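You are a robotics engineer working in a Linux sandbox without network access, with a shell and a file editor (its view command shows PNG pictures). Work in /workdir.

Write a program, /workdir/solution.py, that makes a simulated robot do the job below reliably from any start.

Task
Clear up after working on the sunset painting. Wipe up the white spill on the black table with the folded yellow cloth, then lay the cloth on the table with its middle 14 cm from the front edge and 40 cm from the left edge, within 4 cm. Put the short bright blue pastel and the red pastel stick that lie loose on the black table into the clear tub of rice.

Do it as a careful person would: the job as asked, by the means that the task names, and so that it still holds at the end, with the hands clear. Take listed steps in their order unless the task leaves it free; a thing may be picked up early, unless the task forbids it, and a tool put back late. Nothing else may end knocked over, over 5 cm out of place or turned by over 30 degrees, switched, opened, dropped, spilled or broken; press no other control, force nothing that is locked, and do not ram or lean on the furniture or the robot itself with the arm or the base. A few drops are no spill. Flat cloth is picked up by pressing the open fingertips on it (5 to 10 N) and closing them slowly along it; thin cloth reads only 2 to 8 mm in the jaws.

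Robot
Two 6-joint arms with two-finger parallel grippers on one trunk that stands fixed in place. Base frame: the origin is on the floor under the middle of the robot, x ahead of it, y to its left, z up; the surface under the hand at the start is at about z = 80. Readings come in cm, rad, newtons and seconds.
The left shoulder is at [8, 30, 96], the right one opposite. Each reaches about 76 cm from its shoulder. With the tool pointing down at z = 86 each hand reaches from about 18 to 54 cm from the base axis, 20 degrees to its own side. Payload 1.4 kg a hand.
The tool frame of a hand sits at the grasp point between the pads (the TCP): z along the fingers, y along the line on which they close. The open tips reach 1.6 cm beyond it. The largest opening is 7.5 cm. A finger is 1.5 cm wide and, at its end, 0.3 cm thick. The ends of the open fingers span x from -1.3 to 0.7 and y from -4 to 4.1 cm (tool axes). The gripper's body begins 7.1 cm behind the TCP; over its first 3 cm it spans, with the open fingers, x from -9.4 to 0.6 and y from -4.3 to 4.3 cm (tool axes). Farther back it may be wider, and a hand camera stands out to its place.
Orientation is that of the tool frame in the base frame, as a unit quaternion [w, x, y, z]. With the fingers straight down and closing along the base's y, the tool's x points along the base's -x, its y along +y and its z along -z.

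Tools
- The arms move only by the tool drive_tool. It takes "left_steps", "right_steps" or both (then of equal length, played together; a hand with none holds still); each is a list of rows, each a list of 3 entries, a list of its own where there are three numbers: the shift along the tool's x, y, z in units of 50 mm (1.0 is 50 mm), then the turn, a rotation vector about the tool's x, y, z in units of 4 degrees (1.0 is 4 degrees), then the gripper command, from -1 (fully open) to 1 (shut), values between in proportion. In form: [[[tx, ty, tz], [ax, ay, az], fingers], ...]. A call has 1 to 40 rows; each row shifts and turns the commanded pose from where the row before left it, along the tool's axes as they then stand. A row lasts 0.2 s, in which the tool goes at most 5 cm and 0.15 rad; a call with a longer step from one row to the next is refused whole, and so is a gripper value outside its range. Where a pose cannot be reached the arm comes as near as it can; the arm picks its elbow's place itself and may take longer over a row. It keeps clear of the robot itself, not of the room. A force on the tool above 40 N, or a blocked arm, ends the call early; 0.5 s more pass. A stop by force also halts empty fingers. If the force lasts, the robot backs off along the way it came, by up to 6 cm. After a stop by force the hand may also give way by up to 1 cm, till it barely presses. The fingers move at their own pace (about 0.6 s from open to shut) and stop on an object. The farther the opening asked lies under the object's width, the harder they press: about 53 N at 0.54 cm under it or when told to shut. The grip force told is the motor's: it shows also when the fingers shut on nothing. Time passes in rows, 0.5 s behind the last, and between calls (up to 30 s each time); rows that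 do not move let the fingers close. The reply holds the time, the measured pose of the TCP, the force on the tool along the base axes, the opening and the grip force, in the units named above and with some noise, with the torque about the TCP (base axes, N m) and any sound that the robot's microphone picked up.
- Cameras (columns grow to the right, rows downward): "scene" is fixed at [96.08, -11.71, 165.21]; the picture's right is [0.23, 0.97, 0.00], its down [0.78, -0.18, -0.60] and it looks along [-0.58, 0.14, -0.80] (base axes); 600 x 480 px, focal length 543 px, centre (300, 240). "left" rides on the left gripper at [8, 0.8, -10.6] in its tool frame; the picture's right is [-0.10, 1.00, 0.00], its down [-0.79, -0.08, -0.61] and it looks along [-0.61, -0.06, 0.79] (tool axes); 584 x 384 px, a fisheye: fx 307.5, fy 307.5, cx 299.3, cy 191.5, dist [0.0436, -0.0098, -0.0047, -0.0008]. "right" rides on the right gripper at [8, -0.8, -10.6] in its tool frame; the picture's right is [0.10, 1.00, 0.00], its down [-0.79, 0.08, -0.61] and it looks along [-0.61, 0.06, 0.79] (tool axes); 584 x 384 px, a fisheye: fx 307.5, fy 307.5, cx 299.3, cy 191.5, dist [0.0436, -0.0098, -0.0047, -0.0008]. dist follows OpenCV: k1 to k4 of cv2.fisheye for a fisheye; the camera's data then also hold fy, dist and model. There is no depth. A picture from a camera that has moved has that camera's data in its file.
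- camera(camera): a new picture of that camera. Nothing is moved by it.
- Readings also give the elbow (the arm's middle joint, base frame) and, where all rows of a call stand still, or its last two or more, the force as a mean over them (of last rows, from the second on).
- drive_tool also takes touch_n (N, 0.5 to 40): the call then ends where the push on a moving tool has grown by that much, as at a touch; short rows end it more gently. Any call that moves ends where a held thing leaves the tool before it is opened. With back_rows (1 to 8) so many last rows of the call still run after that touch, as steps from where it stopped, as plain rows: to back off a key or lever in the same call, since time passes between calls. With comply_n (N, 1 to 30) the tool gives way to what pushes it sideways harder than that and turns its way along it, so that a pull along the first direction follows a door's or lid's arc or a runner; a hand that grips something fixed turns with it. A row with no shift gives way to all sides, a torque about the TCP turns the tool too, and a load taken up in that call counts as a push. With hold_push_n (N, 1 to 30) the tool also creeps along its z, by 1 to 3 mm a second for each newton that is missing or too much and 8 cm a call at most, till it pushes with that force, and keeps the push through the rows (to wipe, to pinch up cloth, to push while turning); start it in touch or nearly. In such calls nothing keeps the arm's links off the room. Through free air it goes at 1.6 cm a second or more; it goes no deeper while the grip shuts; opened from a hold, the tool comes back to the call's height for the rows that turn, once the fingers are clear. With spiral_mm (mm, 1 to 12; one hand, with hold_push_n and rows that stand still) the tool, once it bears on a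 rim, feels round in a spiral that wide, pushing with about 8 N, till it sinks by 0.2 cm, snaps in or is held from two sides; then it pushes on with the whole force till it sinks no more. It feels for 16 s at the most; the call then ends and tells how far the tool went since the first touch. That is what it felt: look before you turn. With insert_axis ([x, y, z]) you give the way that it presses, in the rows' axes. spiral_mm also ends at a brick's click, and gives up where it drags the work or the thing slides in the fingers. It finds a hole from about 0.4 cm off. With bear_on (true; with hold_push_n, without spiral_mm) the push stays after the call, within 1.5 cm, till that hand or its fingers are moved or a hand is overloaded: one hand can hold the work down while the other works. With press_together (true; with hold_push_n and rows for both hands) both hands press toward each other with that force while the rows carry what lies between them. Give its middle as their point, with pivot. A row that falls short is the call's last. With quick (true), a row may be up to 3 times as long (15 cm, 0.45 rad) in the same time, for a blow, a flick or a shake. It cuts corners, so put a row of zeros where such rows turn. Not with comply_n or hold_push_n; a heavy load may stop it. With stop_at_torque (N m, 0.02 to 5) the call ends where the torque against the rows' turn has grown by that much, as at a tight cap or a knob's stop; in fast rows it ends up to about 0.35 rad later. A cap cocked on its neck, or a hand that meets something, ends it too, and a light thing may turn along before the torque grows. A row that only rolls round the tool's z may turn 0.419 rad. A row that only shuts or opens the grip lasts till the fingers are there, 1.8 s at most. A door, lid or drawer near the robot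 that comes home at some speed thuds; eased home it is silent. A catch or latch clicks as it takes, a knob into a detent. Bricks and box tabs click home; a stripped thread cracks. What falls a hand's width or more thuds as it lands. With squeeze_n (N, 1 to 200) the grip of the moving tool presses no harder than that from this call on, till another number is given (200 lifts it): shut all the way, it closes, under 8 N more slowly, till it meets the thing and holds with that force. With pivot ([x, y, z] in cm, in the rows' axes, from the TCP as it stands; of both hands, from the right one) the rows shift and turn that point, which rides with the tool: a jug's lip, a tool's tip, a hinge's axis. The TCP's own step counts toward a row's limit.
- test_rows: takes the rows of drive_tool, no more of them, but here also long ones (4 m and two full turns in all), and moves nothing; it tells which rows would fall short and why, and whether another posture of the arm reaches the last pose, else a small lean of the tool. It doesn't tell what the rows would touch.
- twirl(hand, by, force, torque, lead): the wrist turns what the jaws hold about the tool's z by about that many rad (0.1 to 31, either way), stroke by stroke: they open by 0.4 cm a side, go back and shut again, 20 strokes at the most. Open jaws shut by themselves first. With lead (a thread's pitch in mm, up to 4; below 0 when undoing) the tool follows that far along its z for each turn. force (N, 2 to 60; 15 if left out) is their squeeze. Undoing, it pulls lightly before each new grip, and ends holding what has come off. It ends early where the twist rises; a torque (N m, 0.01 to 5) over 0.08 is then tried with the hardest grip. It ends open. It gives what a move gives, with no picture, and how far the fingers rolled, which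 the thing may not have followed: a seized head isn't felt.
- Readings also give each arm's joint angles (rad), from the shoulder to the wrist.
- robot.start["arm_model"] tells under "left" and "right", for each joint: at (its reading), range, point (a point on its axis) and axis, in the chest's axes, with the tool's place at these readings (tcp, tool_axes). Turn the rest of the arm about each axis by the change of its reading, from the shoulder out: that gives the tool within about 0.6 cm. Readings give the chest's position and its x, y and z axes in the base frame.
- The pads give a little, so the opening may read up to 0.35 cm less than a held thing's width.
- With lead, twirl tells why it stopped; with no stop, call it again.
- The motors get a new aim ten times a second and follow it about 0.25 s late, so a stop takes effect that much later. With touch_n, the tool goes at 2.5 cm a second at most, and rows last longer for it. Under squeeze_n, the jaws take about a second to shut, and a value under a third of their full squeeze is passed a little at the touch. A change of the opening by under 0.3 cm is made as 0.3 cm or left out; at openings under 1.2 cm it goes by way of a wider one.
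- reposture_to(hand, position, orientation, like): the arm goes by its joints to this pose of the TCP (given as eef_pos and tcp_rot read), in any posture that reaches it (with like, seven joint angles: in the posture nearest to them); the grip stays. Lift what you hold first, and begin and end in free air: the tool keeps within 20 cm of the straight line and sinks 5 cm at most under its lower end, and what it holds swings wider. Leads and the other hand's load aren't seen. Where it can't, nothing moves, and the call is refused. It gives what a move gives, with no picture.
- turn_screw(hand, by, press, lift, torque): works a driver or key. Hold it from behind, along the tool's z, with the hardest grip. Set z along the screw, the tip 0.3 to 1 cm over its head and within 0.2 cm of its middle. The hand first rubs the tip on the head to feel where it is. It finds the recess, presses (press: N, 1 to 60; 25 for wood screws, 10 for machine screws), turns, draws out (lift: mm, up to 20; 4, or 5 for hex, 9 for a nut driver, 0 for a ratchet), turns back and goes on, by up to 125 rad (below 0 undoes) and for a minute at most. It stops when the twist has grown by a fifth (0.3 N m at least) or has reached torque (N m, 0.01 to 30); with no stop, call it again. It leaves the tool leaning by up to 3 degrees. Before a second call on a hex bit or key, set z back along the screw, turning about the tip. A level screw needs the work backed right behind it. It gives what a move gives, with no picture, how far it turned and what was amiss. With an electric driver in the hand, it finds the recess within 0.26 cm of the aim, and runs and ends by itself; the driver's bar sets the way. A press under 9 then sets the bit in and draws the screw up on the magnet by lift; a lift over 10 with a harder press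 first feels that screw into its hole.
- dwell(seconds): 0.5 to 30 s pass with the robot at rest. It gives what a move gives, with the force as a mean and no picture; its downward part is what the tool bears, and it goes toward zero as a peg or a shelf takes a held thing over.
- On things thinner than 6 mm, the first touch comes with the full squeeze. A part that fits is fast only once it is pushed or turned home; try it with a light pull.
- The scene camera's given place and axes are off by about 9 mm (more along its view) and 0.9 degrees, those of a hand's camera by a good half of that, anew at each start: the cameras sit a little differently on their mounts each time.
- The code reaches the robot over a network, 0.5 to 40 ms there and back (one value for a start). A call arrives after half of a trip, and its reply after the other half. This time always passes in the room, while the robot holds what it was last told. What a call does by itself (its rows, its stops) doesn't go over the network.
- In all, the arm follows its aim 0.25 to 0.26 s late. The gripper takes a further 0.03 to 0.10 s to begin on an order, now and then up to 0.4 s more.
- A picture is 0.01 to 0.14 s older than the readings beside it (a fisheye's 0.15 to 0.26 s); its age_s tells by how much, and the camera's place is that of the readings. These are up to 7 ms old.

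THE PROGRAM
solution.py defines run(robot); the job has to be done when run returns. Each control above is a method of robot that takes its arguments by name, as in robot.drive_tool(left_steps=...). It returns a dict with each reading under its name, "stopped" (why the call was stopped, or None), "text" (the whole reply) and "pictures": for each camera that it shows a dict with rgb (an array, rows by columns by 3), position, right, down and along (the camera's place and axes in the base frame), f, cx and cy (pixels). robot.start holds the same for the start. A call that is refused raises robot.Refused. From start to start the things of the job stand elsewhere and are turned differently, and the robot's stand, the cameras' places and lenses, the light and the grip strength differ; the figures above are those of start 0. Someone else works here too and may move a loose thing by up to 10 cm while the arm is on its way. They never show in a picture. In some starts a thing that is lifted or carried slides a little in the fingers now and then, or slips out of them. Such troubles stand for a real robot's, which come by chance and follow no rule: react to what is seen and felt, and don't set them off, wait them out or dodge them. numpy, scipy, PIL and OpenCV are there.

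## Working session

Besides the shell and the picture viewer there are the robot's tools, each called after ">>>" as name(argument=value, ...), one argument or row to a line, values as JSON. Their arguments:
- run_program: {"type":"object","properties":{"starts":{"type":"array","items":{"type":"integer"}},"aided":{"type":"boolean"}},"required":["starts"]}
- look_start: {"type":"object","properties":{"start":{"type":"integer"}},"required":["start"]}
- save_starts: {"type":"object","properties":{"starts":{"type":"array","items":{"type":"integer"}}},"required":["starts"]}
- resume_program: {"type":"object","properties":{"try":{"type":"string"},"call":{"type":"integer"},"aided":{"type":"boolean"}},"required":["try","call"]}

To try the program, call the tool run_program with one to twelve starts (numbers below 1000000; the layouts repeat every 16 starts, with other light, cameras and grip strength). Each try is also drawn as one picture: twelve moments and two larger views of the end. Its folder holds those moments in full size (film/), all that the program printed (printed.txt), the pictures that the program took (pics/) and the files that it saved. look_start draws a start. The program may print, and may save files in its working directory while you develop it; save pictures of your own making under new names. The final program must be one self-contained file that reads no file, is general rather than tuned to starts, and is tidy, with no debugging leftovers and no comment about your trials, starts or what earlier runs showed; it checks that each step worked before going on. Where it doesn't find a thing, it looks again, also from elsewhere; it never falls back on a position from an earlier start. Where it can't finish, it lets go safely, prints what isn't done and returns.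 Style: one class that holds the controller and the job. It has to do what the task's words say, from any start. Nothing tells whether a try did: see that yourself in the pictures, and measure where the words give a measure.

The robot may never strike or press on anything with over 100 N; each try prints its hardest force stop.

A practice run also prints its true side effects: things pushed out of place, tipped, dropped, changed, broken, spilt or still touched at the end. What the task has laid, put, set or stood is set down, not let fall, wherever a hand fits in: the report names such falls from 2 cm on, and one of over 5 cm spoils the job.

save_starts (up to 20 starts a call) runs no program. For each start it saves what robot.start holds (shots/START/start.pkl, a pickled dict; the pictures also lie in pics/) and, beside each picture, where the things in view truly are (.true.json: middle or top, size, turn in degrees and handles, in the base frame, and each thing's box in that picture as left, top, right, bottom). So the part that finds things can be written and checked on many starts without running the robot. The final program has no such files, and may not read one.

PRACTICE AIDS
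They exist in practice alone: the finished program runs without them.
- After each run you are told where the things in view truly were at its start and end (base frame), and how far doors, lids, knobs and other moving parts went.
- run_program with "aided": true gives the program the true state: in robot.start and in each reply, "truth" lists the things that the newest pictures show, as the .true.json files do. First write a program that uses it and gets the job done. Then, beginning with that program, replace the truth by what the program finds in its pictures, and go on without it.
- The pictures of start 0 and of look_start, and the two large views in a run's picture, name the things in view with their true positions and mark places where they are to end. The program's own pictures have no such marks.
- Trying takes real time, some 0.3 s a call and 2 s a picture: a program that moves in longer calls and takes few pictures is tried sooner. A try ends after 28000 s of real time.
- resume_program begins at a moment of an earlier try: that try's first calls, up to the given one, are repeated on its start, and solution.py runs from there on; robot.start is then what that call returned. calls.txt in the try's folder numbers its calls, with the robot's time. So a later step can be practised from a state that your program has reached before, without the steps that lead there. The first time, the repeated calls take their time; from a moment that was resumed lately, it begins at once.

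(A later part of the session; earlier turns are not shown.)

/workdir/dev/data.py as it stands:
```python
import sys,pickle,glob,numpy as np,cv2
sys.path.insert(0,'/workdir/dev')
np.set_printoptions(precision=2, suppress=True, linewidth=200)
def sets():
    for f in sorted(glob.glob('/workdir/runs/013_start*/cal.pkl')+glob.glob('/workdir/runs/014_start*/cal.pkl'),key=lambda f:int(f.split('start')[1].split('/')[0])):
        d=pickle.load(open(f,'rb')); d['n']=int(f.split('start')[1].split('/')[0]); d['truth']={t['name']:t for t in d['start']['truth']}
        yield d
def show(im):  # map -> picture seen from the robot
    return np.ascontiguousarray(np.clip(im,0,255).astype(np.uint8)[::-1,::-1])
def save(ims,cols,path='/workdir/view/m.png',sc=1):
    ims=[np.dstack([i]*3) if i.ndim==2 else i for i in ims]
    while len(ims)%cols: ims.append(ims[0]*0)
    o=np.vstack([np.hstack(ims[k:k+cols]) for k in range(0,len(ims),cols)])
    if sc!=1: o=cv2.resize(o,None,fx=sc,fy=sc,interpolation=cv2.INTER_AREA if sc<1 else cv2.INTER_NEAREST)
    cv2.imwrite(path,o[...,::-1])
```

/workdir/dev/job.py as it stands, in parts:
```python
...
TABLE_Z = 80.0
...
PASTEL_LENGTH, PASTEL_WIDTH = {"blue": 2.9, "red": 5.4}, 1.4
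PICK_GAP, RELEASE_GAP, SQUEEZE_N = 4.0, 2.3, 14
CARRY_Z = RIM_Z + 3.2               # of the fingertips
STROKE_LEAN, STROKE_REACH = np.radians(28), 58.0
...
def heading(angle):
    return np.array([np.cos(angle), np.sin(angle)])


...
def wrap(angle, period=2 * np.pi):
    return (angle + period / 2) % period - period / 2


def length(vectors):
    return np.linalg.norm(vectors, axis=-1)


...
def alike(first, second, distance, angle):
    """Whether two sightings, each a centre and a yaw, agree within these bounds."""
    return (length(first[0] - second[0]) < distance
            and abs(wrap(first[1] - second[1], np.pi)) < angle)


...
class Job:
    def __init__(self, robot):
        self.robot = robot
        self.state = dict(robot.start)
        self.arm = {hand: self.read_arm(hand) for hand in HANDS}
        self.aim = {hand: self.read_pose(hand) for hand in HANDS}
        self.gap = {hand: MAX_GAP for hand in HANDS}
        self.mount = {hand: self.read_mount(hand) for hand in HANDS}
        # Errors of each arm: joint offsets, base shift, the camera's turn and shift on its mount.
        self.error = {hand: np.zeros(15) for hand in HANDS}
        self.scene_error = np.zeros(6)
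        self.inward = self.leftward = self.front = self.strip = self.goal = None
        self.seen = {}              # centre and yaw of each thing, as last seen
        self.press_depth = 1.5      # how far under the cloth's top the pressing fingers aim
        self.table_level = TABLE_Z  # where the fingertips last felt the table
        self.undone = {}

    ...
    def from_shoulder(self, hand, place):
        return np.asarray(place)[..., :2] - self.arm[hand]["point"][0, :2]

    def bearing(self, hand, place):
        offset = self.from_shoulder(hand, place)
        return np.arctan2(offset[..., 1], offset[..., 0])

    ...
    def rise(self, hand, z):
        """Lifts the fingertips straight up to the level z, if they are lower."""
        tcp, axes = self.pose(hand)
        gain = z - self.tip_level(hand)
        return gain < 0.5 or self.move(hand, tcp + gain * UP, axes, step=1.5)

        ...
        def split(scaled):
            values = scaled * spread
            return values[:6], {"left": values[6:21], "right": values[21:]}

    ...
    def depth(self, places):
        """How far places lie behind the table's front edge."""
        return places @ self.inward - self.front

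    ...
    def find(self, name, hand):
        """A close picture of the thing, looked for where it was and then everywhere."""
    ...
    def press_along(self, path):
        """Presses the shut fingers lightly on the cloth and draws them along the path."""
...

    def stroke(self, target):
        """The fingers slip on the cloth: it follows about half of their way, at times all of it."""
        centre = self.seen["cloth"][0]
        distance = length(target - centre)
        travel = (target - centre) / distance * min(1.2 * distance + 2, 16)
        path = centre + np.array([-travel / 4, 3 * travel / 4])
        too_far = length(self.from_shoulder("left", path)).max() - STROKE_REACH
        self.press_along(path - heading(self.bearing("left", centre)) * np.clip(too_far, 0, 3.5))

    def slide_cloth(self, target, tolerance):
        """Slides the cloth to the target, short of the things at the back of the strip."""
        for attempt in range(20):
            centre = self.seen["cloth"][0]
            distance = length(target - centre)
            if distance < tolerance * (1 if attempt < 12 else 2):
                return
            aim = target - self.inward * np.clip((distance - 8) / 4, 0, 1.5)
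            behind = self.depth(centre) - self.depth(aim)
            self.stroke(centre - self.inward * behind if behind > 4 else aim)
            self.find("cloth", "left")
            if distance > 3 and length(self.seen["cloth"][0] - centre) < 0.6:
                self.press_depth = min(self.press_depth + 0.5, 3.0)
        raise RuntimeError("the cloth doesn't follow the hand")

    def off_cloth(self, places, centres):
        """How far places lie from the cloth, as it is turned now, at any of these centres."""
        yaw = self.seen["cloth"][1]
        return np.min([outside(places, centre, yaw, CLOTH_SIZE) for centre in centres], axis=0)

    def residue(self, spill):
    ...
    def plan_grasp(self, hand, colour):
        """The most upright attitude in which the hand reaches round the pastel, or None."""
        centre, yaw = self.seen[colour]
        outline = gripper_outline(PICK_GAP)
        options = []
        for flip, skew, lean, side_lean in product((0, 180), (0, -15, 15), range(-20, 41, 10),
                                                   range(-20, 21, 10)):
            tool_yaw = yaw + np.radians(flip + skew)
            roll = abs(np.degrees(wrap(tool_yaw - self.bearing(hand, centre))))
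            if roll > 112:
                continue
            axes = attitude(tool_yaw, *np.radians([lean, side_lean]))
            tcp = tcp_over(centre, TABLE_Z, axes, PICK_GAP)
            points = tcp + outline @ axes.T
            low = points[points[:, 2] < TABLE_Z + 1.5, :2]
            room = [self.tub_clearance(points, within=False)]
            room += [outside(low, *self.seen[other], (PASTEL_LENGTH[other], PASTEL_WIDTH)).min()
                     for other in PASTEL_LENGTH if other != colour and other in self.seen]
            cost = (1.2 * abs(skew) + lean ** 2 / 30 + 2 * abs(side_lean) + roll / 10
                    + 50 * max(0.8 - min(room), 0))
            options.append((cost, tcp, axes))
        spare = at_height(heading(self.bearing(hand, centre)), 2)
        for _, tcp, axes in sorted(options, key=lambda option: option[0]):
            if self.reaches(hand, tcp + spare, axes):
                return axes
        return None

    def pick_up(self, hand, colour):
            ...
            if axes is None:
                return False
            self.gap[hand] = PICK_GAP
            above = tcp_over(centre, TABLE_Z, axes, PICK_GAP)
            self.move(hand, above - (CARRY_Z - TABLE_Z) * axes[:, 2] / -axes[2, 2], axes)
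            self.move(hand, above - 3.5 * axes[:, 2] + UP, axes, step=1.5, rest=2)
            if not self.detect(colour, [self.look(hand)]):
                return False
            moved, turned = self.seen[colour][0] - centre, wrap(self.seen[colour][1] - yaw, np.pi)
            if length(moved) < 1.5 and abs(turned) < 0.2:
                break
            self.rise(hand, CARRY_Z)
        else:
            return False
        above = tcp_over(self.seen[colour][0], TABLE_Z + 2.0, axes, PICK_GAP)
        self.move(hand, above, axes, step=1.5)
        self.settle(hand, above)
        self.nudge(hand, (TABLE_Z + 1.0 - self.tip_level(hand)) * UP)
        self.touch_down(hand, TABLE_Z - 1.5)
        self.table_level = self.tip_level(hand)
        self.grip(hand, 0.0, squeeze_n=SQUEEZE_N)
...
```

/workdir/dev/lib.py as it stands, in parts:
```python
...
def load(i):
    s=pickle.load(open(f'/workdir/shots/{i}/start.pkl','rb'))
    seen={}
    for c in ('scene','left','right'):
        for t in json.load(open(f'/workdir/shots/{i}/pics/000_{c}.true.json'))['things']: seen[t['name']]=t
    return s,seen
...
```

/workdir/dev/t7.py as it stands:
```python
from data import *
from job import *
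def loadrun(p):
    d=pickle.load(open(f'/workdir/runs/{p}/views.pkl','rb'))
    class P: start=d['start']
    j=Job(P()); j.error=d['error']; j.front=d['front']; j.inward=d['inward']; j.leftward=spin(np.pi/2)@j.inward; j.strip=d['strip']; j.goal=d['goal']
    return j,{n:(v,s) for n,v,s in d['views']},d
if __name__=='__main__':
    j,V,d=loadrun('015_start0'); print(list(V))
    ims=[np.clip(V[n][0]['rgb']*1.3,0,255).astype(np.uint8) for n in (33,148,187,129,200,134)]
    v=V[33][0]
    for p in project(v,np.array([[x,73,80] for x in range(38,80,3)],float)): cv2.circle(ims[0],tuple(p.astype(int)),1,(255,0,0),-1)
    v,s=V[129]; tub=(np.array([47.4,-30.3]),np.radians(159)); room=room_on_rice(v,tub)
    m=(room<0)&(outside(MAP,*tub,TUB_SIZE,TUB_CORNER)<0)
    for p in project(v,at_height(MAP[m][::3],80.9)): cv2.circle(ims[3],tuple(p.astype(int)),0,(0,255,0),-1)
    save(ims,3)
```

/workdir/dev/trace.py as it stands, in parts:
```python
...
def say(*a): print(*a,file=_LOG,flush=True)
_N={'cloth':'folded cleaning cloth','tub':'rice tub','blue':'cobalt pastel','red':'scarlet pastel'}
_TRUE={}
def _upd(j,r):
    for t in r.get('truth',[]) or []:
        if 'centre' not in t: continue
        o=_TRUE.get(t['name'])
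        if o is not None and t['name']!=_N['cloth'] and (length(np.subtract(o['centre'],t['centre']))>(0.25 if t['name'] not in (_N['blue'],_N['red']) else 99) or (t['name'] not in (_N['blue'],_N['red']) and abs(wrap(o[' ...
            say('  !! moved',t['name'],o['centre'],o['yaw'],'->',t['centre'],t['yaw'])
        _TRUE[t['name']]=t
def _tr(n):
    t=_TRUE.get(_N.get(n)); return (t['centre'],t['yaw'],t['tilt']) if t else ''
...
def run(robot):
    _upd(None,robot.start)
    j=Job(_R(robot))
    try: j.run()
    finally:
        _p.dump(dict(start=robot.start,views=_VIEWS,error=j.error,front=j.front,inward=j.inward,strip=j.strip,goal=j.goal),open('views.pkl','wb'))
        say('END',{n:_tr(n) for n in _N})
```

View /workdir/runs/016_start9/film.png

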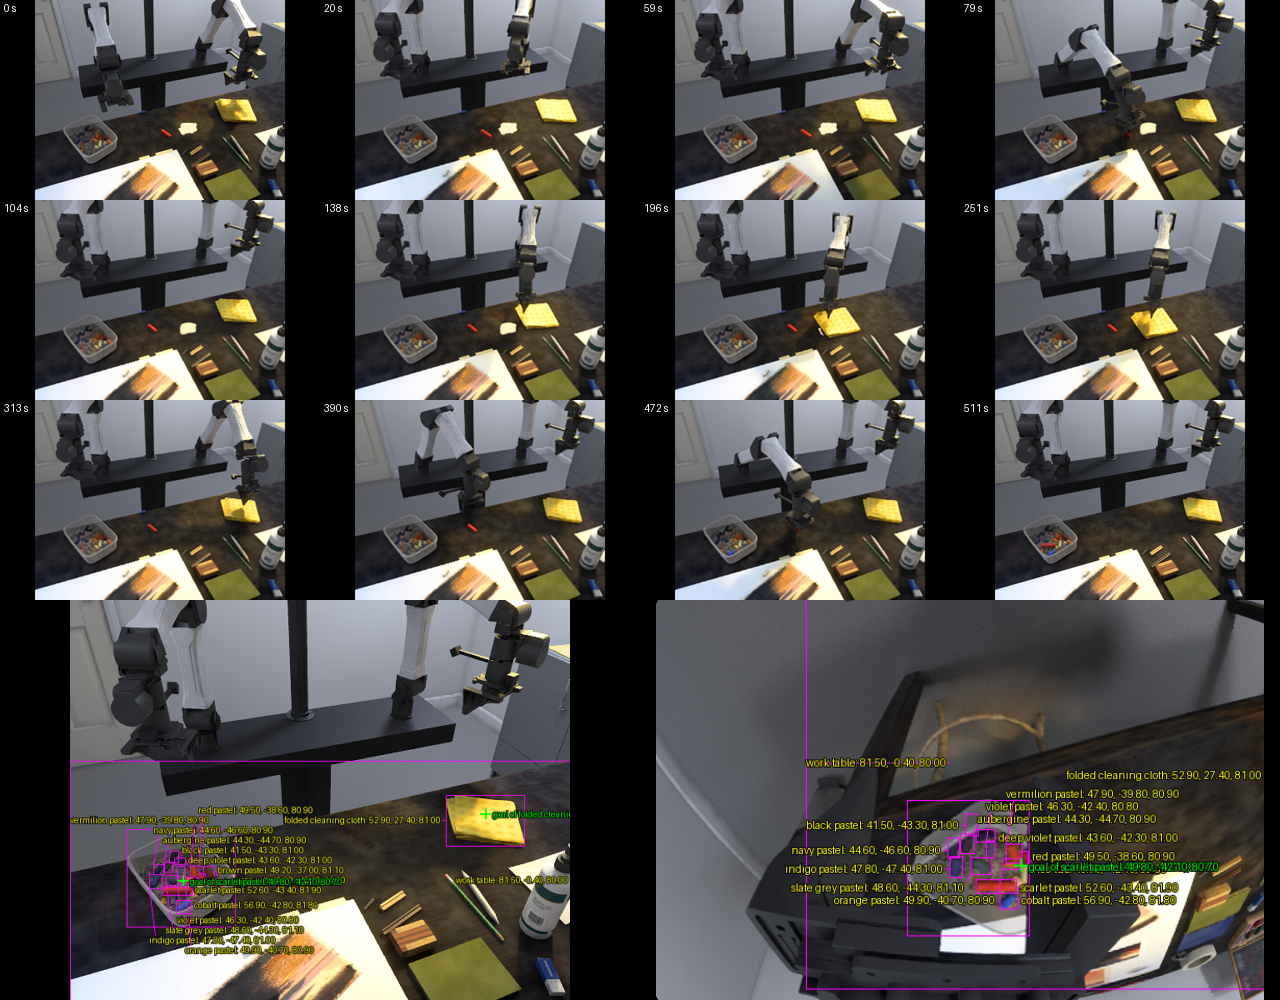

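```bash
cd /workdir/dev; python - <<'E'
s=open('job.py').read()
old=s[s.index("            cost = (1.2 * abs(skew)"):s.index("            options.append((cost, tcp, axes))")]
new='''            # A finger beyond the table's edge has to stay higher than the top, or it catches there.
            overhang = points[self.depth(points[:, :2]) < 0.3, 2]
            room.append(overhang.min(initial=np.inf) - TABLE_Z + 0.15)
            cost = (1.2 * abs(skew) + lean ** 2 / 30 + 2 * abs(side_lean) + roll / 10
                    + 60 * max(0.8 - min(room), 0))
'''
s=s.replace(old,new)
a=s.index("    def stroke(self, target):"); b=s.index("    def off_cloth(")
s=s[:a]+'''    def stroke(self, target):
        """One stroke toward the target. The fingers slip, so the cloth follows a share of it."""
        centre, yaw = self.seen["cloth"]
        distance = length(target - centre)
        way = (target - centre) / distance
        travel = min(0.6 * distance / self.follow + 2, 16)
        path = centre + np.outer([-travel / 4, 3 * travel / 4], way)
        too_far = length(self.from_shoulder("left", path)).max() - STROKE_REACH
        self.press_along(path - heading(self.bearing("left", centre)) * np.clip(too_far, 0, 3.5))
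        self.seen["cloth"] = centre + way * travel * self.follow, yaw
        self.find("cloth", "left")
        share = (self.seen["cloth"][0] - centre) @ way / travel
        self.follow = np.clip((self.follow + share) / 2, 0.25, 0.7)
        if travel > 5 and abs(share) < 0.1:
            self.press_depth = min(self.press_depth + 0.5, 3.0)

    def slide_cloth(self, target, tolerance):
        """Slides the cloth to the target, short of the things at the back of the strip."""
        for attempt in range(24):
            centre = self.seen["cloth"][0]
            distance = length(target - centre)
            if distance < tolerance * (1 if attempt < 14 else 2):
                return
            aim = target - self.inward * np.clip((distance - 8) / 4, 0, 1.5)
            behind = self.depth(centre) - self.depth(aim)
            self.stroke(centre - self.inward * behind if behind > 4 else aim)
        raise RuntimeError("the cloth doesn't follow the hand")

'''+s[b:]
s=s.replace("        self.table_level = TABLE_Z  # where","        self.follow = 0.5           # the share of a stroke that the cloth follows\n        self.table_level = TABLE_Z  # where")
old=s[s.index("            moved, turned = self.seen[colour][0] - centre, wrap("):s.index("            self.rise(hand, CARRY_Z)\n        else:")]
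s=s.replace(old,"            if alike(self.seen[colour], (centre, yaw), 1.5, 0.2):\n                break\n")
open('job.py','w').write(s)
E
cat job.py trace.py > ../solution.py; python -c "import ast;ast.parse(open('/workdir/solution.py').read())"
cat > lg.sh <<'E'
#!/bin/bash
# brief log: lg.sh run
grep -v "scene\|plan_grasp\|left_edge" /workdir/runs/$1/log.txt | grep -v "detect tub right \[" | cut -c1-140 | sed 's/detect cloth left/C/; s/, 81.0\]//; s/| true//; s/ right//' | awk '/ C \[/{printf "C%s,%s ", $4,$5; next}{print}' | tail -n +2
E
chmod +x lg.sh
cat > judge.py <<'E'
import sys,re,glob,pickle,numpy as np
for p in sys.argv[1:]:
  for r in sorted(glob.glob(f'/workdir/runs/{p}_start*')):
    L=open(r+'/log.txt').read().splitlines()
    odd=[l[:150] for l in L if re.search(r'STOP|NONE|False|!!|residue \[',l) and 'scene NONE' not in l]
    print(r.split('/')[-1],'strokes',sum('detect cloth left' in l for l in L),'picks',sum('pick_up' in l for l in L), 'rel z',[re.findall(r'level ([\d.]+)',a)[0] for a,b in zip(L,L[1:]) if 'touch_down' in a and '2.3 ->' in b])
    for l in odd[:12]: print('    ',l)
E
```

```text
(no output)
```

>>> run_program(
  starts=[1,3,4,6,7,8,10,11,13,14],
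  aided=true,
)

```text
start 1: the program ran to its end; ended at 293 s after 190 calls; force stops 0; side effects: none; picture: runs/017_start1/film.png
truly, at the start (base frame, cm): folded cleaning cloth middle [47.3, 31.0, 81.0], turned 33.0 degrees; work table top [76.5, 4.6, 80.0], turned -90.0 degrees; cobalt pastel middle [48.6, -9.6, 80.6], turned 125.0 degrees; rice tub middle [47.0, -34.0, 82.6], turned -15.0 degrees; scarlet pastel middle [56.5, -7.6, 80.6], turned 138.0 degrees; pink pastel middle [43.1, -32.5, 80.9], turned -20.0 degrees; lavender pastel middle [41.2, -35.0, 80.8], turned -6.0 degrees; yellow pastel middle [43.0, -34.6, 80.9], turned -54.0 degrees; mauve pastel middle [45.1, -29.5, 80.9], turned -62.0 degrees; pale green pastel middle [41.7, -36.0, 80.9], turned -3.0 degrees; terracotta pastel middle [40.4, -37.3, 80.9], turned -5.0 degrees; peach pastel middle [46.6, -28.3, 80.9], turned -52.0 degrees; orange pastel middle [46.0, -35.0, 80.9], turned -173.0 degrees; tangerine pastel middle [48.0, -30.0, 80.8], turned -52.0 degrees; brown pastel middle [44.3, -38.3, 81.1], turned -33.0 degrees; slate grey pastel middle [49.3, -33.1, 81.1], turned -8.0 degrees
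truly, at the end (base frame, cm): folded cleaning cloth middle [47.8, 32.3, 81.0], turned 35.0 degrees; work table top [76.5, 4.6, 80.0], turned -90.0 degrees; cobalt pastel middle [41.8, -29.6, 81.4], turned 163.0 degrees; rice tub middle [47.0, -34.0, 82.6], turned -15.0 degrees; scarlet pastel middle [46.8, -31.8, 81.4], turned -167.0 degrees; terracotta pastel middle [40.4, -37.3, 80.9], turned -5.0 degrees; pale green pastel middle [41.7, -36.0, 80.9], turned -3.0 degrees; yellow pastel middle [43.0, -34.6, 80.9], turned -54.0 degrees; brown pastel middle [44.3, -38.3, 81.1], turned -33.0 degrees; red pastel middle [45.0, -36.9, 80.9], turned -31.0 degrees; vermilion pastel middle [47.1, -37.0, 80.9], turned -35.0 degrees; mauve pastel middle [45.0, -29.1, 80.9], turned -62.0 degrees; peach pastel middle [46.6, -28.3, 80.9], turned -52.0 degrees; tangerine pastel middle [48.0, -29.8, 80.9], turned -48.0 degrees; slate grey pastel middle [49.5, -33.3, 81.1], turned -7.0 degrees; violet pastel middle [49.9, -35.9, 80.8], turned -61.0 degrees
The spill is wiped up, the cloth lies at its place and both pastels are in the tub.

start 3: the program ran to its end; ended at 257 s after 167 calls; force stops 0; side effects: none; picture: runs/017_start3/film.png
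truly, at the start (base frame, cm): folded cleaning cloth middle [44.6, 27.9, 81.0], turned -110.0 degrees; work table top [76.5, 9.6, 80.0], turned -90.0 degrees; cobalt pastel middle [49.3, -13.2, 80.6], turned 134.0 degrees; rice tub middle [48.6, -28.7, 82.6], turned -79.0 degrees; scarlet pastel middle [56.0, -10.5, 80.6], turned -100.0 degrees; brown pastel middle [43.5, -28.2, 81.1], turned -97.0 degrees; red pastel middle [45.1, -28.2, 80.9], turned -95.0 degrees; vermilion pastel middle [46.0, -30.1, 80.9], turned -99.0 degrees; terracotta pastel middle [42.8, -24.2, 80.9], turned -69.0 degrees; pale green pastel middle [44.5, -24.9, 80.9], turned -67.0 degrees; orange pastel middle [47.2, -28.2, 80.9], turned 123.0 degrees; yellow pastel middle [46.3, -25.4, 80.9], turned -118.0 degrees; lavender pastel middle [45.2, -23.9, 80.8], turned -70.0 degrees; violet pastel middle [48.1, -32.1, 80.8], turned -125.0 degrees; deep violet pastel middle [47.4, -34.8, 81.0], turned 171.0 degrees; pink pastel middle [48.2, -24.5, 80.9], turned -84.0 degrees
truly, at the end (base frame, cm): folded cleaning cloth middle [47.2, 38.0, 81.0], turned -132.0 degrees; work table top [76.5, 9.6, 80.0], turned -90.0 degrees; cobalt pastel middle [50.0, -23.2, 81.4], turned -154.0 degrees; rice tub middle [48.6, -28.7, 82.6], turned -79.0 degrees; scarlet pastel middle [50.3, -26.7, 81.8], turned -114.0 degrees; brown pastel middle [43.5, -28.2, 81.1], turned -97.0 degrees; deep violet pastel middle [47.4, -34.8, 81.0], turned 171.0 degrees; vermilion pastel middle [46.0, -30.1, 80.9], turned -99.0 degrees; black pastel middle [48.0, -37.0, 81.0], turned -129.0 degrees; red pastel middle [45.1, -28.2, 80.9], turned -95.0 degrees; terracotta pastel middle [42.7, -24.2, 80.9], turned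 -69.0 degrees; pale green pastel middle [44.5, -24.9, 80.9], turned -67.0 degrees; violet pastel middle [48.1, -32.1, 80.8], turned -125.0 degrees; orange pastel middle [47.2, -28.2, 80.9], turned 123.0 degrees; aubergine pastel middle [50.0, -34.6, 80.9], turned -128.0 degrees; yellow pastel middle [46.3, -25.4, 80.9], turned -117.0 degrees
The spill is wiped up, the cloth lies at its place and both pastels are in the tub.

start 4: the program ran to its end; ended at 335 s after 219 calls; force stops 0; side effects: none; picture: runs/017_start4/film.png
truly, at the start (base frame, cm): folded cleaning cloth middle [46.1, 26.5, 81.0], turned 142.0 degrees; work table top [81.5, 4.6, 80.0], turned -90.0 degrees; cobalt pastel middle [54.8, -15.0, 80.6], turned 68.0 degrees; rice tub middle [48.1, -33.4, 82.6], turned 122.0 degrees; scarlet pastel middle [55.7, -9.1, 80.6], turned -44.0 degrees; indigo pastel middle [42.5, -32.2, 81.0], turned 72.0 degrees; navy pastel middle [42.9, -28.9, 80.9], turned 68.0 degrees; aubergine pastel middle [44.7, -28.4, 80.9], turned 73.0 degrees; slate grey pastel middle [45.8, -32.5, 81.1], turned 129.0 degrees; black pastel middle [45.7, -25.4, 81.0], turned 72.0 degrees; violet pastel middle [47.3, -30.0, 80.8], turned 76.0 degrees; deep violet pastel middle [47.0, -27.3, 81.0], turned 12.0 degrees; tangerine pastel middle [44.7, -35.7, 80.8], turned 85.0 degrees; peach pastel middle [44.5, -37.8, 80.9], turned 86.0 degrees; orange pastel middle [49.5, -33.3, 80.9], turned -36.0 degrees; vermilion pastel middle [50.1, -31.2, 80.9], turned 102.0 degrees
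truly, at the end (base frame, cm): folded cleaning cloth middle [53.2, 32.3, 81.0], turned 145.0 degrees; work table top [81.5, 4.6, 80.0], turned -90.0 degrees; cobalt pastel middle [47.5, -35.2, 81.4], turned -25.0 degrees; rice tub middle [48.1, -33.4, 82.6], turned 122.0 degrees; scarlet pastel middle [47.6, -30.7, 81.7], turned 88.0 degrees; indigo pastel middle [42.5, -32.2, 81.0], turned 72.0 degrees; peach pastel middle [44.5, -37.8, 80.9], turned 86.0 degrees; navy pastel middle [42.9, -28.9, 80.9], turned 68.0 degrees; mauve pastel middle [46.3, -38.2, 80.9], turned 77.0 degrees; slate grey pastel middle [45.6, -32.4, 81.1], turned 126.0 degrees; aubergine pastel middle [44.7, -28.4, 80.9], turned 73.0 degrees; black pastel middle [45.7, -25.4, 81.0], turned 72.0 degrees; pink pastel middle [50.0, -37.2, 80.9], turned 116.0 degrees; deep violet pastel middle [47.0, -27.3, 81.0], turned 12.0 degrees; orange pastel middle [49.7, -33.2, 80.9], turned -38.0 degrees; vermilion pastel middle [50.1, -31.2, 80.9], turned 102.0 degrees
The spill is wiped up, the cloth lies at its place and both pastels are in the tub.

start 6: the program ran to its end; ended at 307 s after 194 calls; force stops 0; side effects: none; picture: runs/017_start6/film.png
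truly, at the start (base frame, cm): folded cleaning cloth middle [48.5, 29.5, 81.0], turned -64.0 degrees; work table top [81.5, -0.4, 80.0], turned -90.0 degrees; cobalt pastel middle [39.5, -10.9, 80.6], turned -5.0 degrees; rice tub middle [52.6, -39.6, 82.6], turned 117.0 degrees; scarlet pastel middle [60.7, -24.2, 80.6], turned 172.0 degrees; navy pastel middle [47.8, -34.7, 80.9], turned 64.0 degrees; aubergine pastel middle [49.6, -34.3, 80.9], turned 68.0 degrees; indigo pastel middle [47.1, -37.9, 81.0], turned 67.0 degrees; black pastel middle [50.9, -31.4, 81.0], turned 67.0 degrees; deep violet pastel middle [52.0, -33.4, 81.0], turned 7.0 degrees; slate grey pastel middle [50.4, -38.5, 81.1], turned 125.0 degrees; violet pastel middle [52.1, -36.2, 80.8], turned 71.0 degrees; peach pastel middle [48.7, -43.7, 80.9], turned 81.0 degrees; vermilion pastel middle [54.7, -37.5, 80.9], turned 98.0 degrees; orange pastel middle [54.0, -39.7, 80.9], turned -40.0 degrees; mauve pastel middle [50.5, -44.0, 80.9], turned 70.0 degrees
truly, at the end (base frame, cm): folded cleaning cloth middle [53.1, 27.5, 81.0], turned -47.0 degrees; work table top [81.5, -0.4, 80.0], turned -90.0 degrees; cobalt pastel middle [51.8, -41.7, 81.5], turned -38.0 degrees; rice tub middle [52.6, -39.6, 82.6], turned 117.0 degrees; scarlet pastel middle [52.4, -35.3, 81.7], turned -130.0 degrees; indigo pastel middle [47.1, -37.9, 81.0], turned 67.0 degrees; navy pastel middle [47.8, -34.7, 80.9], turned 64.0 degrees; peach pastel middle [48.7, -43.7, 80.9], turned 81.0 degrees; tangerine pastel middle [49.0, -41.6, 80.8], turned 80.0 degrees; aubergine pastel middle [49.6, -34.3, 80.9], turned 68.0 degrees; slate grey pastel middle [50.4, -38.5, 81.1], turned 125.0 degrees; mauve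 pastel middle [50.4, -44.2, 80.9], turned 71.0 degrees; black pastel middle [50.9, -31.4, 81.0], turned 67.0 degrees; deep violet pastel middle [52.0, -33.4, 81.0], turned 7.0 degrees; orange pastel middle [54.1, -39.6, 80.9], turned -41.0 degrees; pink pastel middle [54.2, -43.5, 80.9], turned 112.0 degrees
The spill is wiped up, the cloth lies at its place and both pastels are in the tub.

start 7: the program ran to its end; ended at 327 s after 215 calls; force stops 0; side effects: none; picture: runs/017_start7/film.png
truly, at the start (base frame, cm): folded cleaning cloth middle [52.9, 17.3, 81.0], turned -179.0 degrees; work table top [81.5, -0.4, 80.0], turned -90.0 degrees; cobalt pastel middle [46.4, -20.2, 80.6], turned -159.0 degrees; rice tub middle [49.1, -35.0, 82.6], turned 173.0 degrees; scarlet pastel middle [57.2, -12.3, 80.6], turned 11.0 degrees; black pastel middle [41.4, -31.8, 81.0], turned 123.0 degrees; deep violet pastel middle [43.7, -32.0, 81.0], turned 63.0 degrees; aubergine pastel middle [43.1, -34.5, 80.9], turned 124.0 degrees; navy pastel middle [42.3, -36.2, 80.9], turned 119.0 degrees; violet pastel middle [46.0, -33.5, 80.8], turned 127.0 degrees; vermilion pastel middle [48.6, -32.1, 80.9], turned 153.0 degrees; slate grey pastel middle [46.9, -36.2, 81.1], turned -180.0 degrees; indigo pastel middle [44.6, -38.6, 81.0], turned 123.0 degrees; orange pastel middle [50.0, -33.8, 80.9], turned 15.0 degrees; red pastel middle [50.7, -31.8, 80.9], turned 157.0 degrees; brown pastel middle [51.1, -30.3, 81.1], turned 155.0 degrees
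truly, at the end (base frame, cm): folded cleaning cloth middle [53.2, 28.1, 81.0], turned 163.0 degrees; work table top [81.5, -0.4, 80.0], turned -90.0 degrees; cobalt pastel middle [54.6, -38.2, 81.6], turned -177.0 degrees; rice tub middle [49.1, -35.0, 82.6], turned 173.0 degrees; scarlet pastel middle [48.2, -34.9, 81.8], turned -1.0 degrees; navy pastel middle [42.3, -36.2, 80.9], turned 119.0 degrees; black pastel middle [41.4, -31.8, 81.0], turned 123.0 degrees; aubergine pastel middle [43.1, -34.5, 80.9], turned 124.0 degrees; indigo pastel middle [44.6, -38.6, 81.0], turned 123.0 degrees; deep violet pastel middle [43.7, -32.0, 81.0], turned 63.0 degrees; violet pastel middle [46.0, -33.5, 80.8], turned 127.0 degrees; slate grey pastel middle [46.9, -36.2, 81.1], turned 180.0 degrees; tangerine pastel middle [48.7, -39.1, 80.8], turned 136.0 degrees; vermilion pastel middle [48.6, -32.1, 80.9], turned 153.0 degrees; peach pastel middle [50.3, -40.6, 80.9], turned 136.0 degrees; orange pastel middle [50.0, -33.8, 80.9], turned 15.0 degrees
The spill is wiped up, the cloth lies at its place and both pastels are in the tub.

start 8: the program ran to its end; ended at 296 s after 188 calls; force stops 0; side effects: none; picture: runs/017_start8/film.png
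truly, at the start (base frame, cm): folded cleaning cloth middle [45.7, 21.6, 81.0], turned -64.0 degrees; work table top [76.5, -0.4, 80.0], turned -90.0 degrees; cobalt pastel middle [49.5, -26.4, 80.6], turned -106.0 degrees; rice tub middle [44.7, -45.7, 82.6], turned -67.0 degrees; scarlet pastel middle [51.3, -19.9, 80.6], turned -153.0 degrees; lavender pastel middle [40.3, -41.8, 80.8], turned -57.0 degrees; pink pastel middle [43.4, -41.7, 80.9], turned -72.0 degrees; terracotta pastel middle [38.0, -42.6, 80.9], turned -57.0 degrees; pale green pastel middle [39.8, -42.9, 80.9], turned -54.0 degrees; yellow pastel middle [41.8, -43.0, 80.9], turned -105.0 degrees; mauve pastel middle [47.1, -41.4, 80.9], turned -113.0 degrees; peach pastel middle [48.9, -41.8, 80.9], turned -103.0 degrees; red pastel middle [41.2, -46.0, 80.9], turned -82.0 degrees; orange pastel middle [43.3, -45.6, 80.9], turned 136.0 degrees; brown pastel middle [39.7, -46.4, 81.1], turned -84.0 degrees; tangerine pastel middle [48.4, -44.0, 80.8], turned -103.0 degrees
truly, at the end (base frame, cm): folded cleaning cloth middle [47.4, 28.3, 81.0], turned -52.0 degrees; work table top [76.5, -0.4, 80.0], turned -90.0 degrees; cobalt pastel middle [43.6, -38.6, 81.5], turned 98.0 degrees; rice tub middle [44.7, -45.7, 82.6], turned -67.0 degrees; scarlet pastel middle [44.9, -42.4, 81.8], turned -153.0 degrees; terracotta pastel middle [38.0, -42.6, 80.9], turned -57.0 degrees; pale green pastel middle [39.7, -42.9, 80.9], turned -55.0 degrees; lavender pastel middle [40.2, -41.8, 80.8], turned -62.0 degrees; brown pastel middle [39.6, -46.4, 81.1], turned -84.0 degrees; yellow pastel middle [41.6, -43.0, 81.0], turned -96.0 degrees; red pastel middle [41.2, -46.0, 80.9], turned -82.0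 degrees; pink pastel middle [42.9, -41.6, 81.0], turned -72.0 degrees; orange pastel middle [43.3, -45.6, 80.9], turned 136.0 degrees; vermilion pastel middle [42.4, -47.6, 80.9], turned -86.0 degrees; mauve pastel middle [47.1, -41.4, 80.9], turned -114.0 degrees; violet pastel middle [45.0, -49.2, 80.8], turned -112.0 degrees
The spill is wiped up, the cloth lies at its place and both pastels are in the tub.

start 10: the program ran to its end; ended at 284 s after 181 calls; force stops 0; side effects: none; picture: runs/017_start10/film.png
truly, at the start (base frame, cm): folded cleaning cloth middle [53.2, 32.6, 81.0], turned -127.0 degrees; work table top [81.5, 4.6, 80.0], turned -90.0 degrees; cobalt pastel middle [39.9, -20.4, 80.6], turned -162.0 degrees; rice tub middle [51.2, -37.5, 82.6], turned 160.0 degrees; scarlet pastel middle [46.7, -14.0, 80.6], turned -143.0 degrees; black pastel middle [44.3, -32.7, 81.0], turned 110.0 degrees; deep violet pastel middle [46.6, -33.4, 81.0], turned 50.0 degrees; aubergine pastel middle [45.4, -35.7, 80.9], turned 112.0 degrees; navy pastel middle [44.3, -37.2, 80.9], turned 107.0 degrees; violet pastel middle [48.5, -35.4, 80.8], turned 115.0 degrees; indigo pastel middle [46.1, -40.0, 81.0], turned 110.0 degrees; slate grey pastel middle [48.8, -38.2, 81.1], turned 168.0 degrees; vermilion pastel middle [51.3, -34.5, 80.9], turned 141.0 degrees; orange pastel middle [52.3, -36.6, 80.9], turned 3.0 degrees; red pastel middle [53.4, -34.7, 80.9], turned 145.0 degrees; brown pastel middle [54.2, -33.4, 81.1], turned 143.0 degrees
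truly, at the end (base frame, cm): folded cleaning cloth middle [53.3, 32.6, 81.0], turned -132.0 degrees; work table top [81.5, 4.6, 80.0], turned -90.0 degrees; cobalt pastel middle [52.2, -38.4, 81.4], turned -85.0 degrees; rice tub middle [51.2, -37.5, 82.6], turned 161.0 degrees; scarlet pastel middle [48.5, -39.8, 81.8], turned 147.0 degrees; navy pastel middle [44.3, -37.2, 80.9], turned 107.0 degrees; black pastel middle [44.3, -32.7, 81.0], turned 110.0 degrees; aubergine pastel middle [45.4, -35.7, 80.9], turned 112.0 degrees; indigo pastel middle [46.1, -40.0, 81.0], turned 111.0 degrees; deep violet pastel middle [46.6, -33.4, 81.0], turned 50.0 degrees; slate grey pastel middle [48.6, -38.1, 81.1], turned 167.0 degrees; violet pastel middle [48.5, -35.4, 80.8], turned 115.0 degrees; peach pastel middle [51.2, -43.2, 80.9], turned 124.0 degrees; vermilion pastel middle [51.3, -34.5, 80.9], turned 141.0 degrees; orange pastel middle [52.3, -36.4, 80.9], turned 4.0 degrees; mauve pastel middle [52.7, -42.2, 80.9], turned 114.0 degrees
The spill is wiped up, the cloth lies at its place and both pastels are in the tub.

start 11: the program ran to its end; ended at 273 s after 181 calls; force stops 0; side effects: none; picture: runs/017_start11/film.png
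truly, at the start (base frame, cm): folded cleaning cloth middle [49.3, 19.6, 81.0], turned 100.0 degrees; work table top [81.5, 4.6, 80.0], turned -90.0 degrees; cobalt pastel middle [47.5, -11.3, 80.6], turned -20.0 degrees; rice tub middle [47.7, -31.1, 82.6], turned 23.0 degrees; scarlet pastel middle [53.4, -11.1, 80.6], turned -50.0 degrees; mauve pastel middle [43.4, -28.7, 80.9], turned -24.0 degrees; pink pastel middle [43.7, -32.4, 80.9], turned 17.0 degrees; peach pastel middle [43.9, -26.8, 80.9], turned -14.0 degrees; yellow pastel middle [44.9, -34.0, 80.9], turned -16.0 degrees; lavender pastel middle [43.7, -35.4, 80.8], turned 32.0 degrees; tangerine pastel middle [46.0, -27.4, 80.8], turned -14.0 degrees; pale green pastel middle [44.8, -35.9, 80.9], turned 35.0 degrees; orange pastel middle [47.5, -32.5, 80.9], turned -135.0 degrees; terracotta pastel middle [44.5, -37.7, 80.9], turned 32.0 degrees; slate grey pastel middle [49.0, -29.0, 81.1], turned 30.0 degrees; red pastel middle [47.9, -34.6, 80.9], turned 7.0 degrees
truly, at the end (base frame, cm): folded cleaning cloth middle [53.2, 33.0, 81.0], turned 77.0 degrees; work table top [81.5, 4.6, 80.0], turned -90.0 degrees; cobalt pastel middle [41.6, -31.6, 81.4], turned -11.0 degrees; rice tub middle [47.7, -31.1, 82.6], turned 23.0 degrees; scarlet pastel middle [45.8, -28.9, 81.6], turned -29.0 degrees; lavender pastel middle [43.8, -35.4, 80.8], turned 30.0 degrees; terracotta pastel middle [44.5, -37.7, 80.9], turned 32.0 degrees; pale green pastel middle [44.8, -35.9, 80.9], turned 35.0 degrees; pink pastel middle [43.9, -32.5, 80.9], turned 23.0 degrees; yellow pastel middle [45.2, -34.2, 80.9], turned -15.0 degrees; mauve pastel middle [43.4, -28.7, 80.9], turned -26.0 degrees; peach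 pastel middle [43.9, -26.8, 80.9], turned -14.0 degrees; brown pastel middle [48.3, -36.2, 81.1], turned 5.0 degrees; red pastel middle [48.0, -34.7, 80.9], turned 9.0 degrees; orange pastel middle [47.5, -32.5, 80.9], turned -135.0 degrees; tangerine pastel middle [46.0, -27.2, 80.8], turned -13.0 degrees
The spill is wiped up, the cloth lies at its place and both pastels are in the tub.

start 13: the program ran to its end; ended at 325 s after 212 calls; force stops 0; side effects: none; picture: runs/017_start13/film.png
truly, at the start (base frame, cm): folded cleaning cloth middle [46.5, 18.6, 81.0], turned 22.0 degrees; work table top [76.5, -0.4, 80.0], turned -90.0 degrees; cobalt pastel middle [45.3, -16.3, 80.6], turned -144.0 degrees; rice tub middle [49.5, -37.5, 82.6], turned -101.0 degrees; scarlet pastel middle [40.1, -11.7, 80.6], turned -85.0 degrees; terracotta pastel middle [45.8, -31.2, 80.9], turned -91.0 degrees; brown pastel middle [45.0, -35.2, 81.1], turned -119.0 degrees; pale green pastel middle [47.1, -32.4, 80.9], turned -89.0 degrees; lavender pastel middle [48.1, -31.8, 80.8], turned -92.0 degrees; red pastel middle [46.4, -35.7, 80.9], turned -117.0 degrees; yellow pastel middle [48.6, -33.6, 80.9], turned -140.0 degrees; vermilion pastel middle [46.5, -37.8, 80.9], turned -120.0 degrees; orange pastel middle [48.4, -36.6, 80.9], turned 101.0 degrees; pink pastel middle [50.7, -33.5, 80.9], turned -106.0 degrees; violet pastel middle [47.8, -40.5, 80.8], turned -147.0 degrees; deep violet pastel middle [46.1, -42.7, 81.0], turned 149.0 degrees
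truly, at the end (base frame, cm): folded cleaning cloth middle [48.1, 27.7, 81.0], turned 29.0 degrees; work table top [76.5, -0.4, 80.0], turned -90.0 degrees; cobalt pastel middle [51.1, -35.7, 81.4], turned -89.0 degrees; rice tub middle [49.5, -37.5, 82.6], turned -101.0 degrees; scarlet pastel middle [51.8, -39.9, 81.7], turned 65.0 degrees; brown pastel middle [45.0, -35.2, 81.1], turned -119.0 degrees; deep violet pastel middle [46.1, -42.7, 81.0], turned 149.0 degrees; vermilion pastel middle [46.5, -37.8, 80.9], turned -120.0 degrees; black pastel middle [45.8, -45.0, 81.0], turned -151.0 degrees; red pastel middle [46.4, -35.7, 80.9], turned -116.0 degrees; terracotta pastel middle [45.8, -31.2, 80.9], turned -91.0 degrees; violet pastel middle [47.7, -40.5, 80.8], turned -145.0 degrees; pale green pastel middle [47.1, -32.4, 80.9], turned -89.0 degrees; orange pastel middle [48.2, -36.6, 80.9], turned 100.0 degrees; aubergine pastel middle [48.6, -43.5, 80.9], turned -150.0 degrees; yellow pastel middle [48.6, -33.6, 80.9], turned -140.0 degrees
The spill is wiped up, the cloth lies at its place and both pastels are in the tub.

start 14: the program ran to its end; ended at 332 s after 214 calls; force stops 0; side effects: none; picture: runs/017_start14/film.png
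truly, at the start (base frame, cm): folded cleaning cloth middle [47.8, 25.1, 81.0], turned -146.0 degrees; work table top [76.5, 4.6, 80.0], turned -90.0 degrees; cobalt pastel middle [37.1, -10.3, 80.6], turned -12.0 degrees; rice tub middle [48.8, -40.5, 82.6], turned -89.0 degrees; scarlet pastel middle [48.1, -8.1, 80.6], turned 165.0 degrees; terracotta pastel middle [43.8, -35.1, 80.9], turned -79.0 degrees; pale green pastel middle [45.4, -36.0, 80.9], turned -77.0 degrees; lavender pastel middle [46.3, -35.2, 80.8], turned -80.0 degrees; brown pastel middle [43.9, -39.1, 81.1], turned -107.0 degrees; yellow pastel middle [47.1, -36.8, 80.9], turned -128.0 degrees; red pastel middle [45.4, -39.4, 80.9], turned -105.0 degrees; pink pastel middle [49.1, -36.3, 80.9], turned -94.0 degrees; orange pastel middle [47.5, -39.8, 80.9], turned 113.0 degrees; vermilion pastel middle [46.0, -41.4, 80.9], turned -109.0 degrees; mauve pastel middle [52.6, -37.4, 80.9], turned -136.0 degrees; violet pastel middle [47.7, -43.8, 80.8], turned -135.0 degrees
truly, at the end (base frame, cm): folded cleaning cloth middle [47.1, 32.2, 81.0], turned -136.0 degrees; work table top [76.5, 4.6, 80.0], turned -90.0 degrees; cobalt pastel middle [51.6, -40.3, 81.5], turned -83.0 degrees; rice tub middle [48.8, -40.5, 82.6], turned -89.0 degrees; scarlet pastel middle [47.3, -43.4, 81.8], turned -133.0 degrees; brown pastel middle [43.9, -39.1, 81.1], turned -107.0 degrees; terracotta pastel middle [43.8, -35.1, 80.9], turned -79.0 degrees; red pastel middle [45.4, -39.4, 80.9], turned -107.0 degrees; pale green pastel middle [45.4, -36.0, 80.9], turned -77.0 degrees; vermilion pastel middle [45.9, -41.3, 80.9], turned -116.0 degrees; lavender pastel middle [46.3, -35.2, 80.8], turned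 -80.0 degrees; yellow pastel middle [47.1, -36.8, 80.9], turned -128.0 degrees; orange pastel middle [47.5, -39.8, 80.9], turned 113.0 degrees; deep violet pastel middle [46.6, -46.4, 81.0], turned 162.0 degrees; violet pastel middle [47.7, -43.8, 80.8], turned -134.0 degrees; black pastel middle [46.7, -48.6, 81.0], turned -139.0 degrees
The spill is wiped up, the cloth lies at its place and both pastels are in the tub.
```

```bash
cd /workdir; cp dev/job.py dev/job_v1.py; python dev/judge.py 017
```

```text
017_start1 strokes 13 picks 2 rel z ['80.39', '80.44']
017_start10 strokes 13 picks 2 rel z ['79.83', '81.01']
017_start11 strokes 12 picks 2 rel z ['79.94', '80.43']
017_start13 strokes 13 picks 3 rel z ['79.71', '81.19']
       !! moved mauve pastel [53.9, -35.3, 80.9] -147.0 -> [54.2, -35.2, 80.9] -145.0
       !! moved slate grey pastel [50.5, -39.7, 81.1] -95.0 -> [50.2, -39.6, 81.1] -95.0
017_start14 strokes 14 picks 3 rel z ['79.91', '81.27']
       !! moved slate grey pastel [50.2, -42.5, 81.1] -84.0 -> [50.2, -42.5, 81.2] -91.0
       !! moved tangerine pastel [53.3, -40.3, 80.8] -125.0 -> [53.9, -40.3, 80.8] -126.0
       !! moved slate grey pastel [50.1, -42.6, 81.2] -93.0 -> [50.1, -42.7, 81.2] -77.0
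       !! moved vermilion pastel [46.0, -41.4, 80.9] -109.0 -> [45.9, -41.3, 80.9] -116.0
017_start3 strokes 10 picks 2 rel z ['80.02', '80.54']
017_start4 strokes 14 picks 3 rel z ['80.02', '80.39', '80.92']
017_start6 strokes 14 picks 2 rel z ['80.52', '80.79']
017_start7 strokes 14 picks 3 rel z ['79.67', '80.19', '81.53']
017_start8 strokes 14 picks 2 rel z ['80.04']
       !! moved pink pastel [43.4, -41.7, 80.9] -72.0 -> [43.1, -41.7, 80.9] -73.0
```

```bash
cd /workdir/dev; cat > endv.py <<'E'
from t7 import *
ims=[]
runs=sorted(sum([glob.glob(f'/workdir/runs/{p}_start*') for p in sys.argv[1:]],[]),key=lambda r:int(r.split('start')[1]))
for r in runs:
    d=pickle.load(open(r+'/views.pkl','rb'))
    sc=[v for n,v,s in d['views'] if v['camera']=='scene']
    a,b=sc[0]['rgb'],sc[-1]['rgb']
    diff=cv2.GaussianBlur(np.abs(a.astype(np.float32)-b).max(-1),(0,0),1)
    im=np.clip(b*1.25,0,255).astype(np.uint8)
    cs,_=cv2.findContours((diff>40).astype(np.uint8),cv2.RETR_EXTERNAL,cv2.CHAIN_APPROX_NONE)
    cv2.drawContours(im,[c for c in cs if len(c)>6],-1,(0,255,0),1)
    im=np.ascontiguousarray(im[220:460,40:600]); cv2.putText(im,r.split('/')[-1],(3,14),0,0.5,(255,255,0),1); ims.append(im)
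save(ims,3,sc=0.85)
E
python endv.py 017
```

```text
(no output)
```

View /workdir/view/m.png

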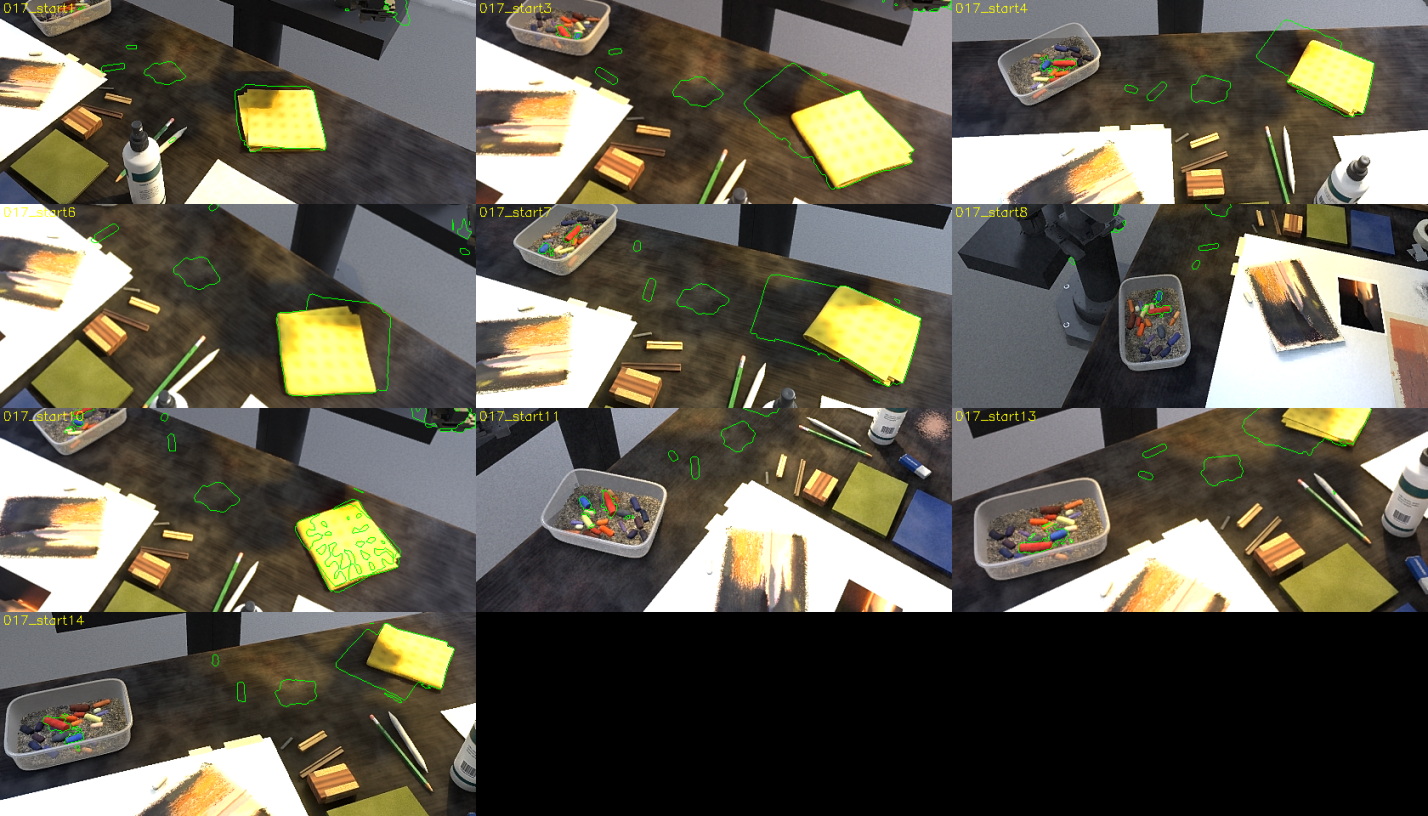

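```bash
cd /workdir/dev; python - <<'E'
s=open('job.py').read()
s=s.replace("PICK_GAP, RELEASE_GAP, SQUEEZE_N = 4.0, 2.3, 14","PICK_GAP, RELEASE_GAP, SQUEEZE_N = 4.0, 2.1, 14")
open('job.py','w').write(s)
t=open('trace.py').read()
t=t.replace("        _TRUE[t['name']]=t\n","        _TRUE[t['name']]=t; _FIRST.setdefault(t['name'],t)\n").replace("_TRUE={}\n","_TRUE={}; _FIRST={}\n")
t=t.replace("        say('END',","        say('OTHERS',max((round(abs(wrap(_TRUE[n]['yaw']-_FIRST[n]['yaw'],360))),n) for n in _TRUE if n not in _N.values()) if _TRUE else '')\n        say('END',")
open('trace.py','w').write(t)
t=open('judge.py').read().replace("'2.3 ->'","'2.1 ->'").replace("|!!|","|!! moved rice|").replace("if 'touch_down' in a and '2.1 ->' in b])","if 'touch_down' in a and '2.1 ->' in b],L[-2])")
open('judge.py','w').write(t)
E
cat job.py trace.py > ../solution.py
```

```text
(no output)
```

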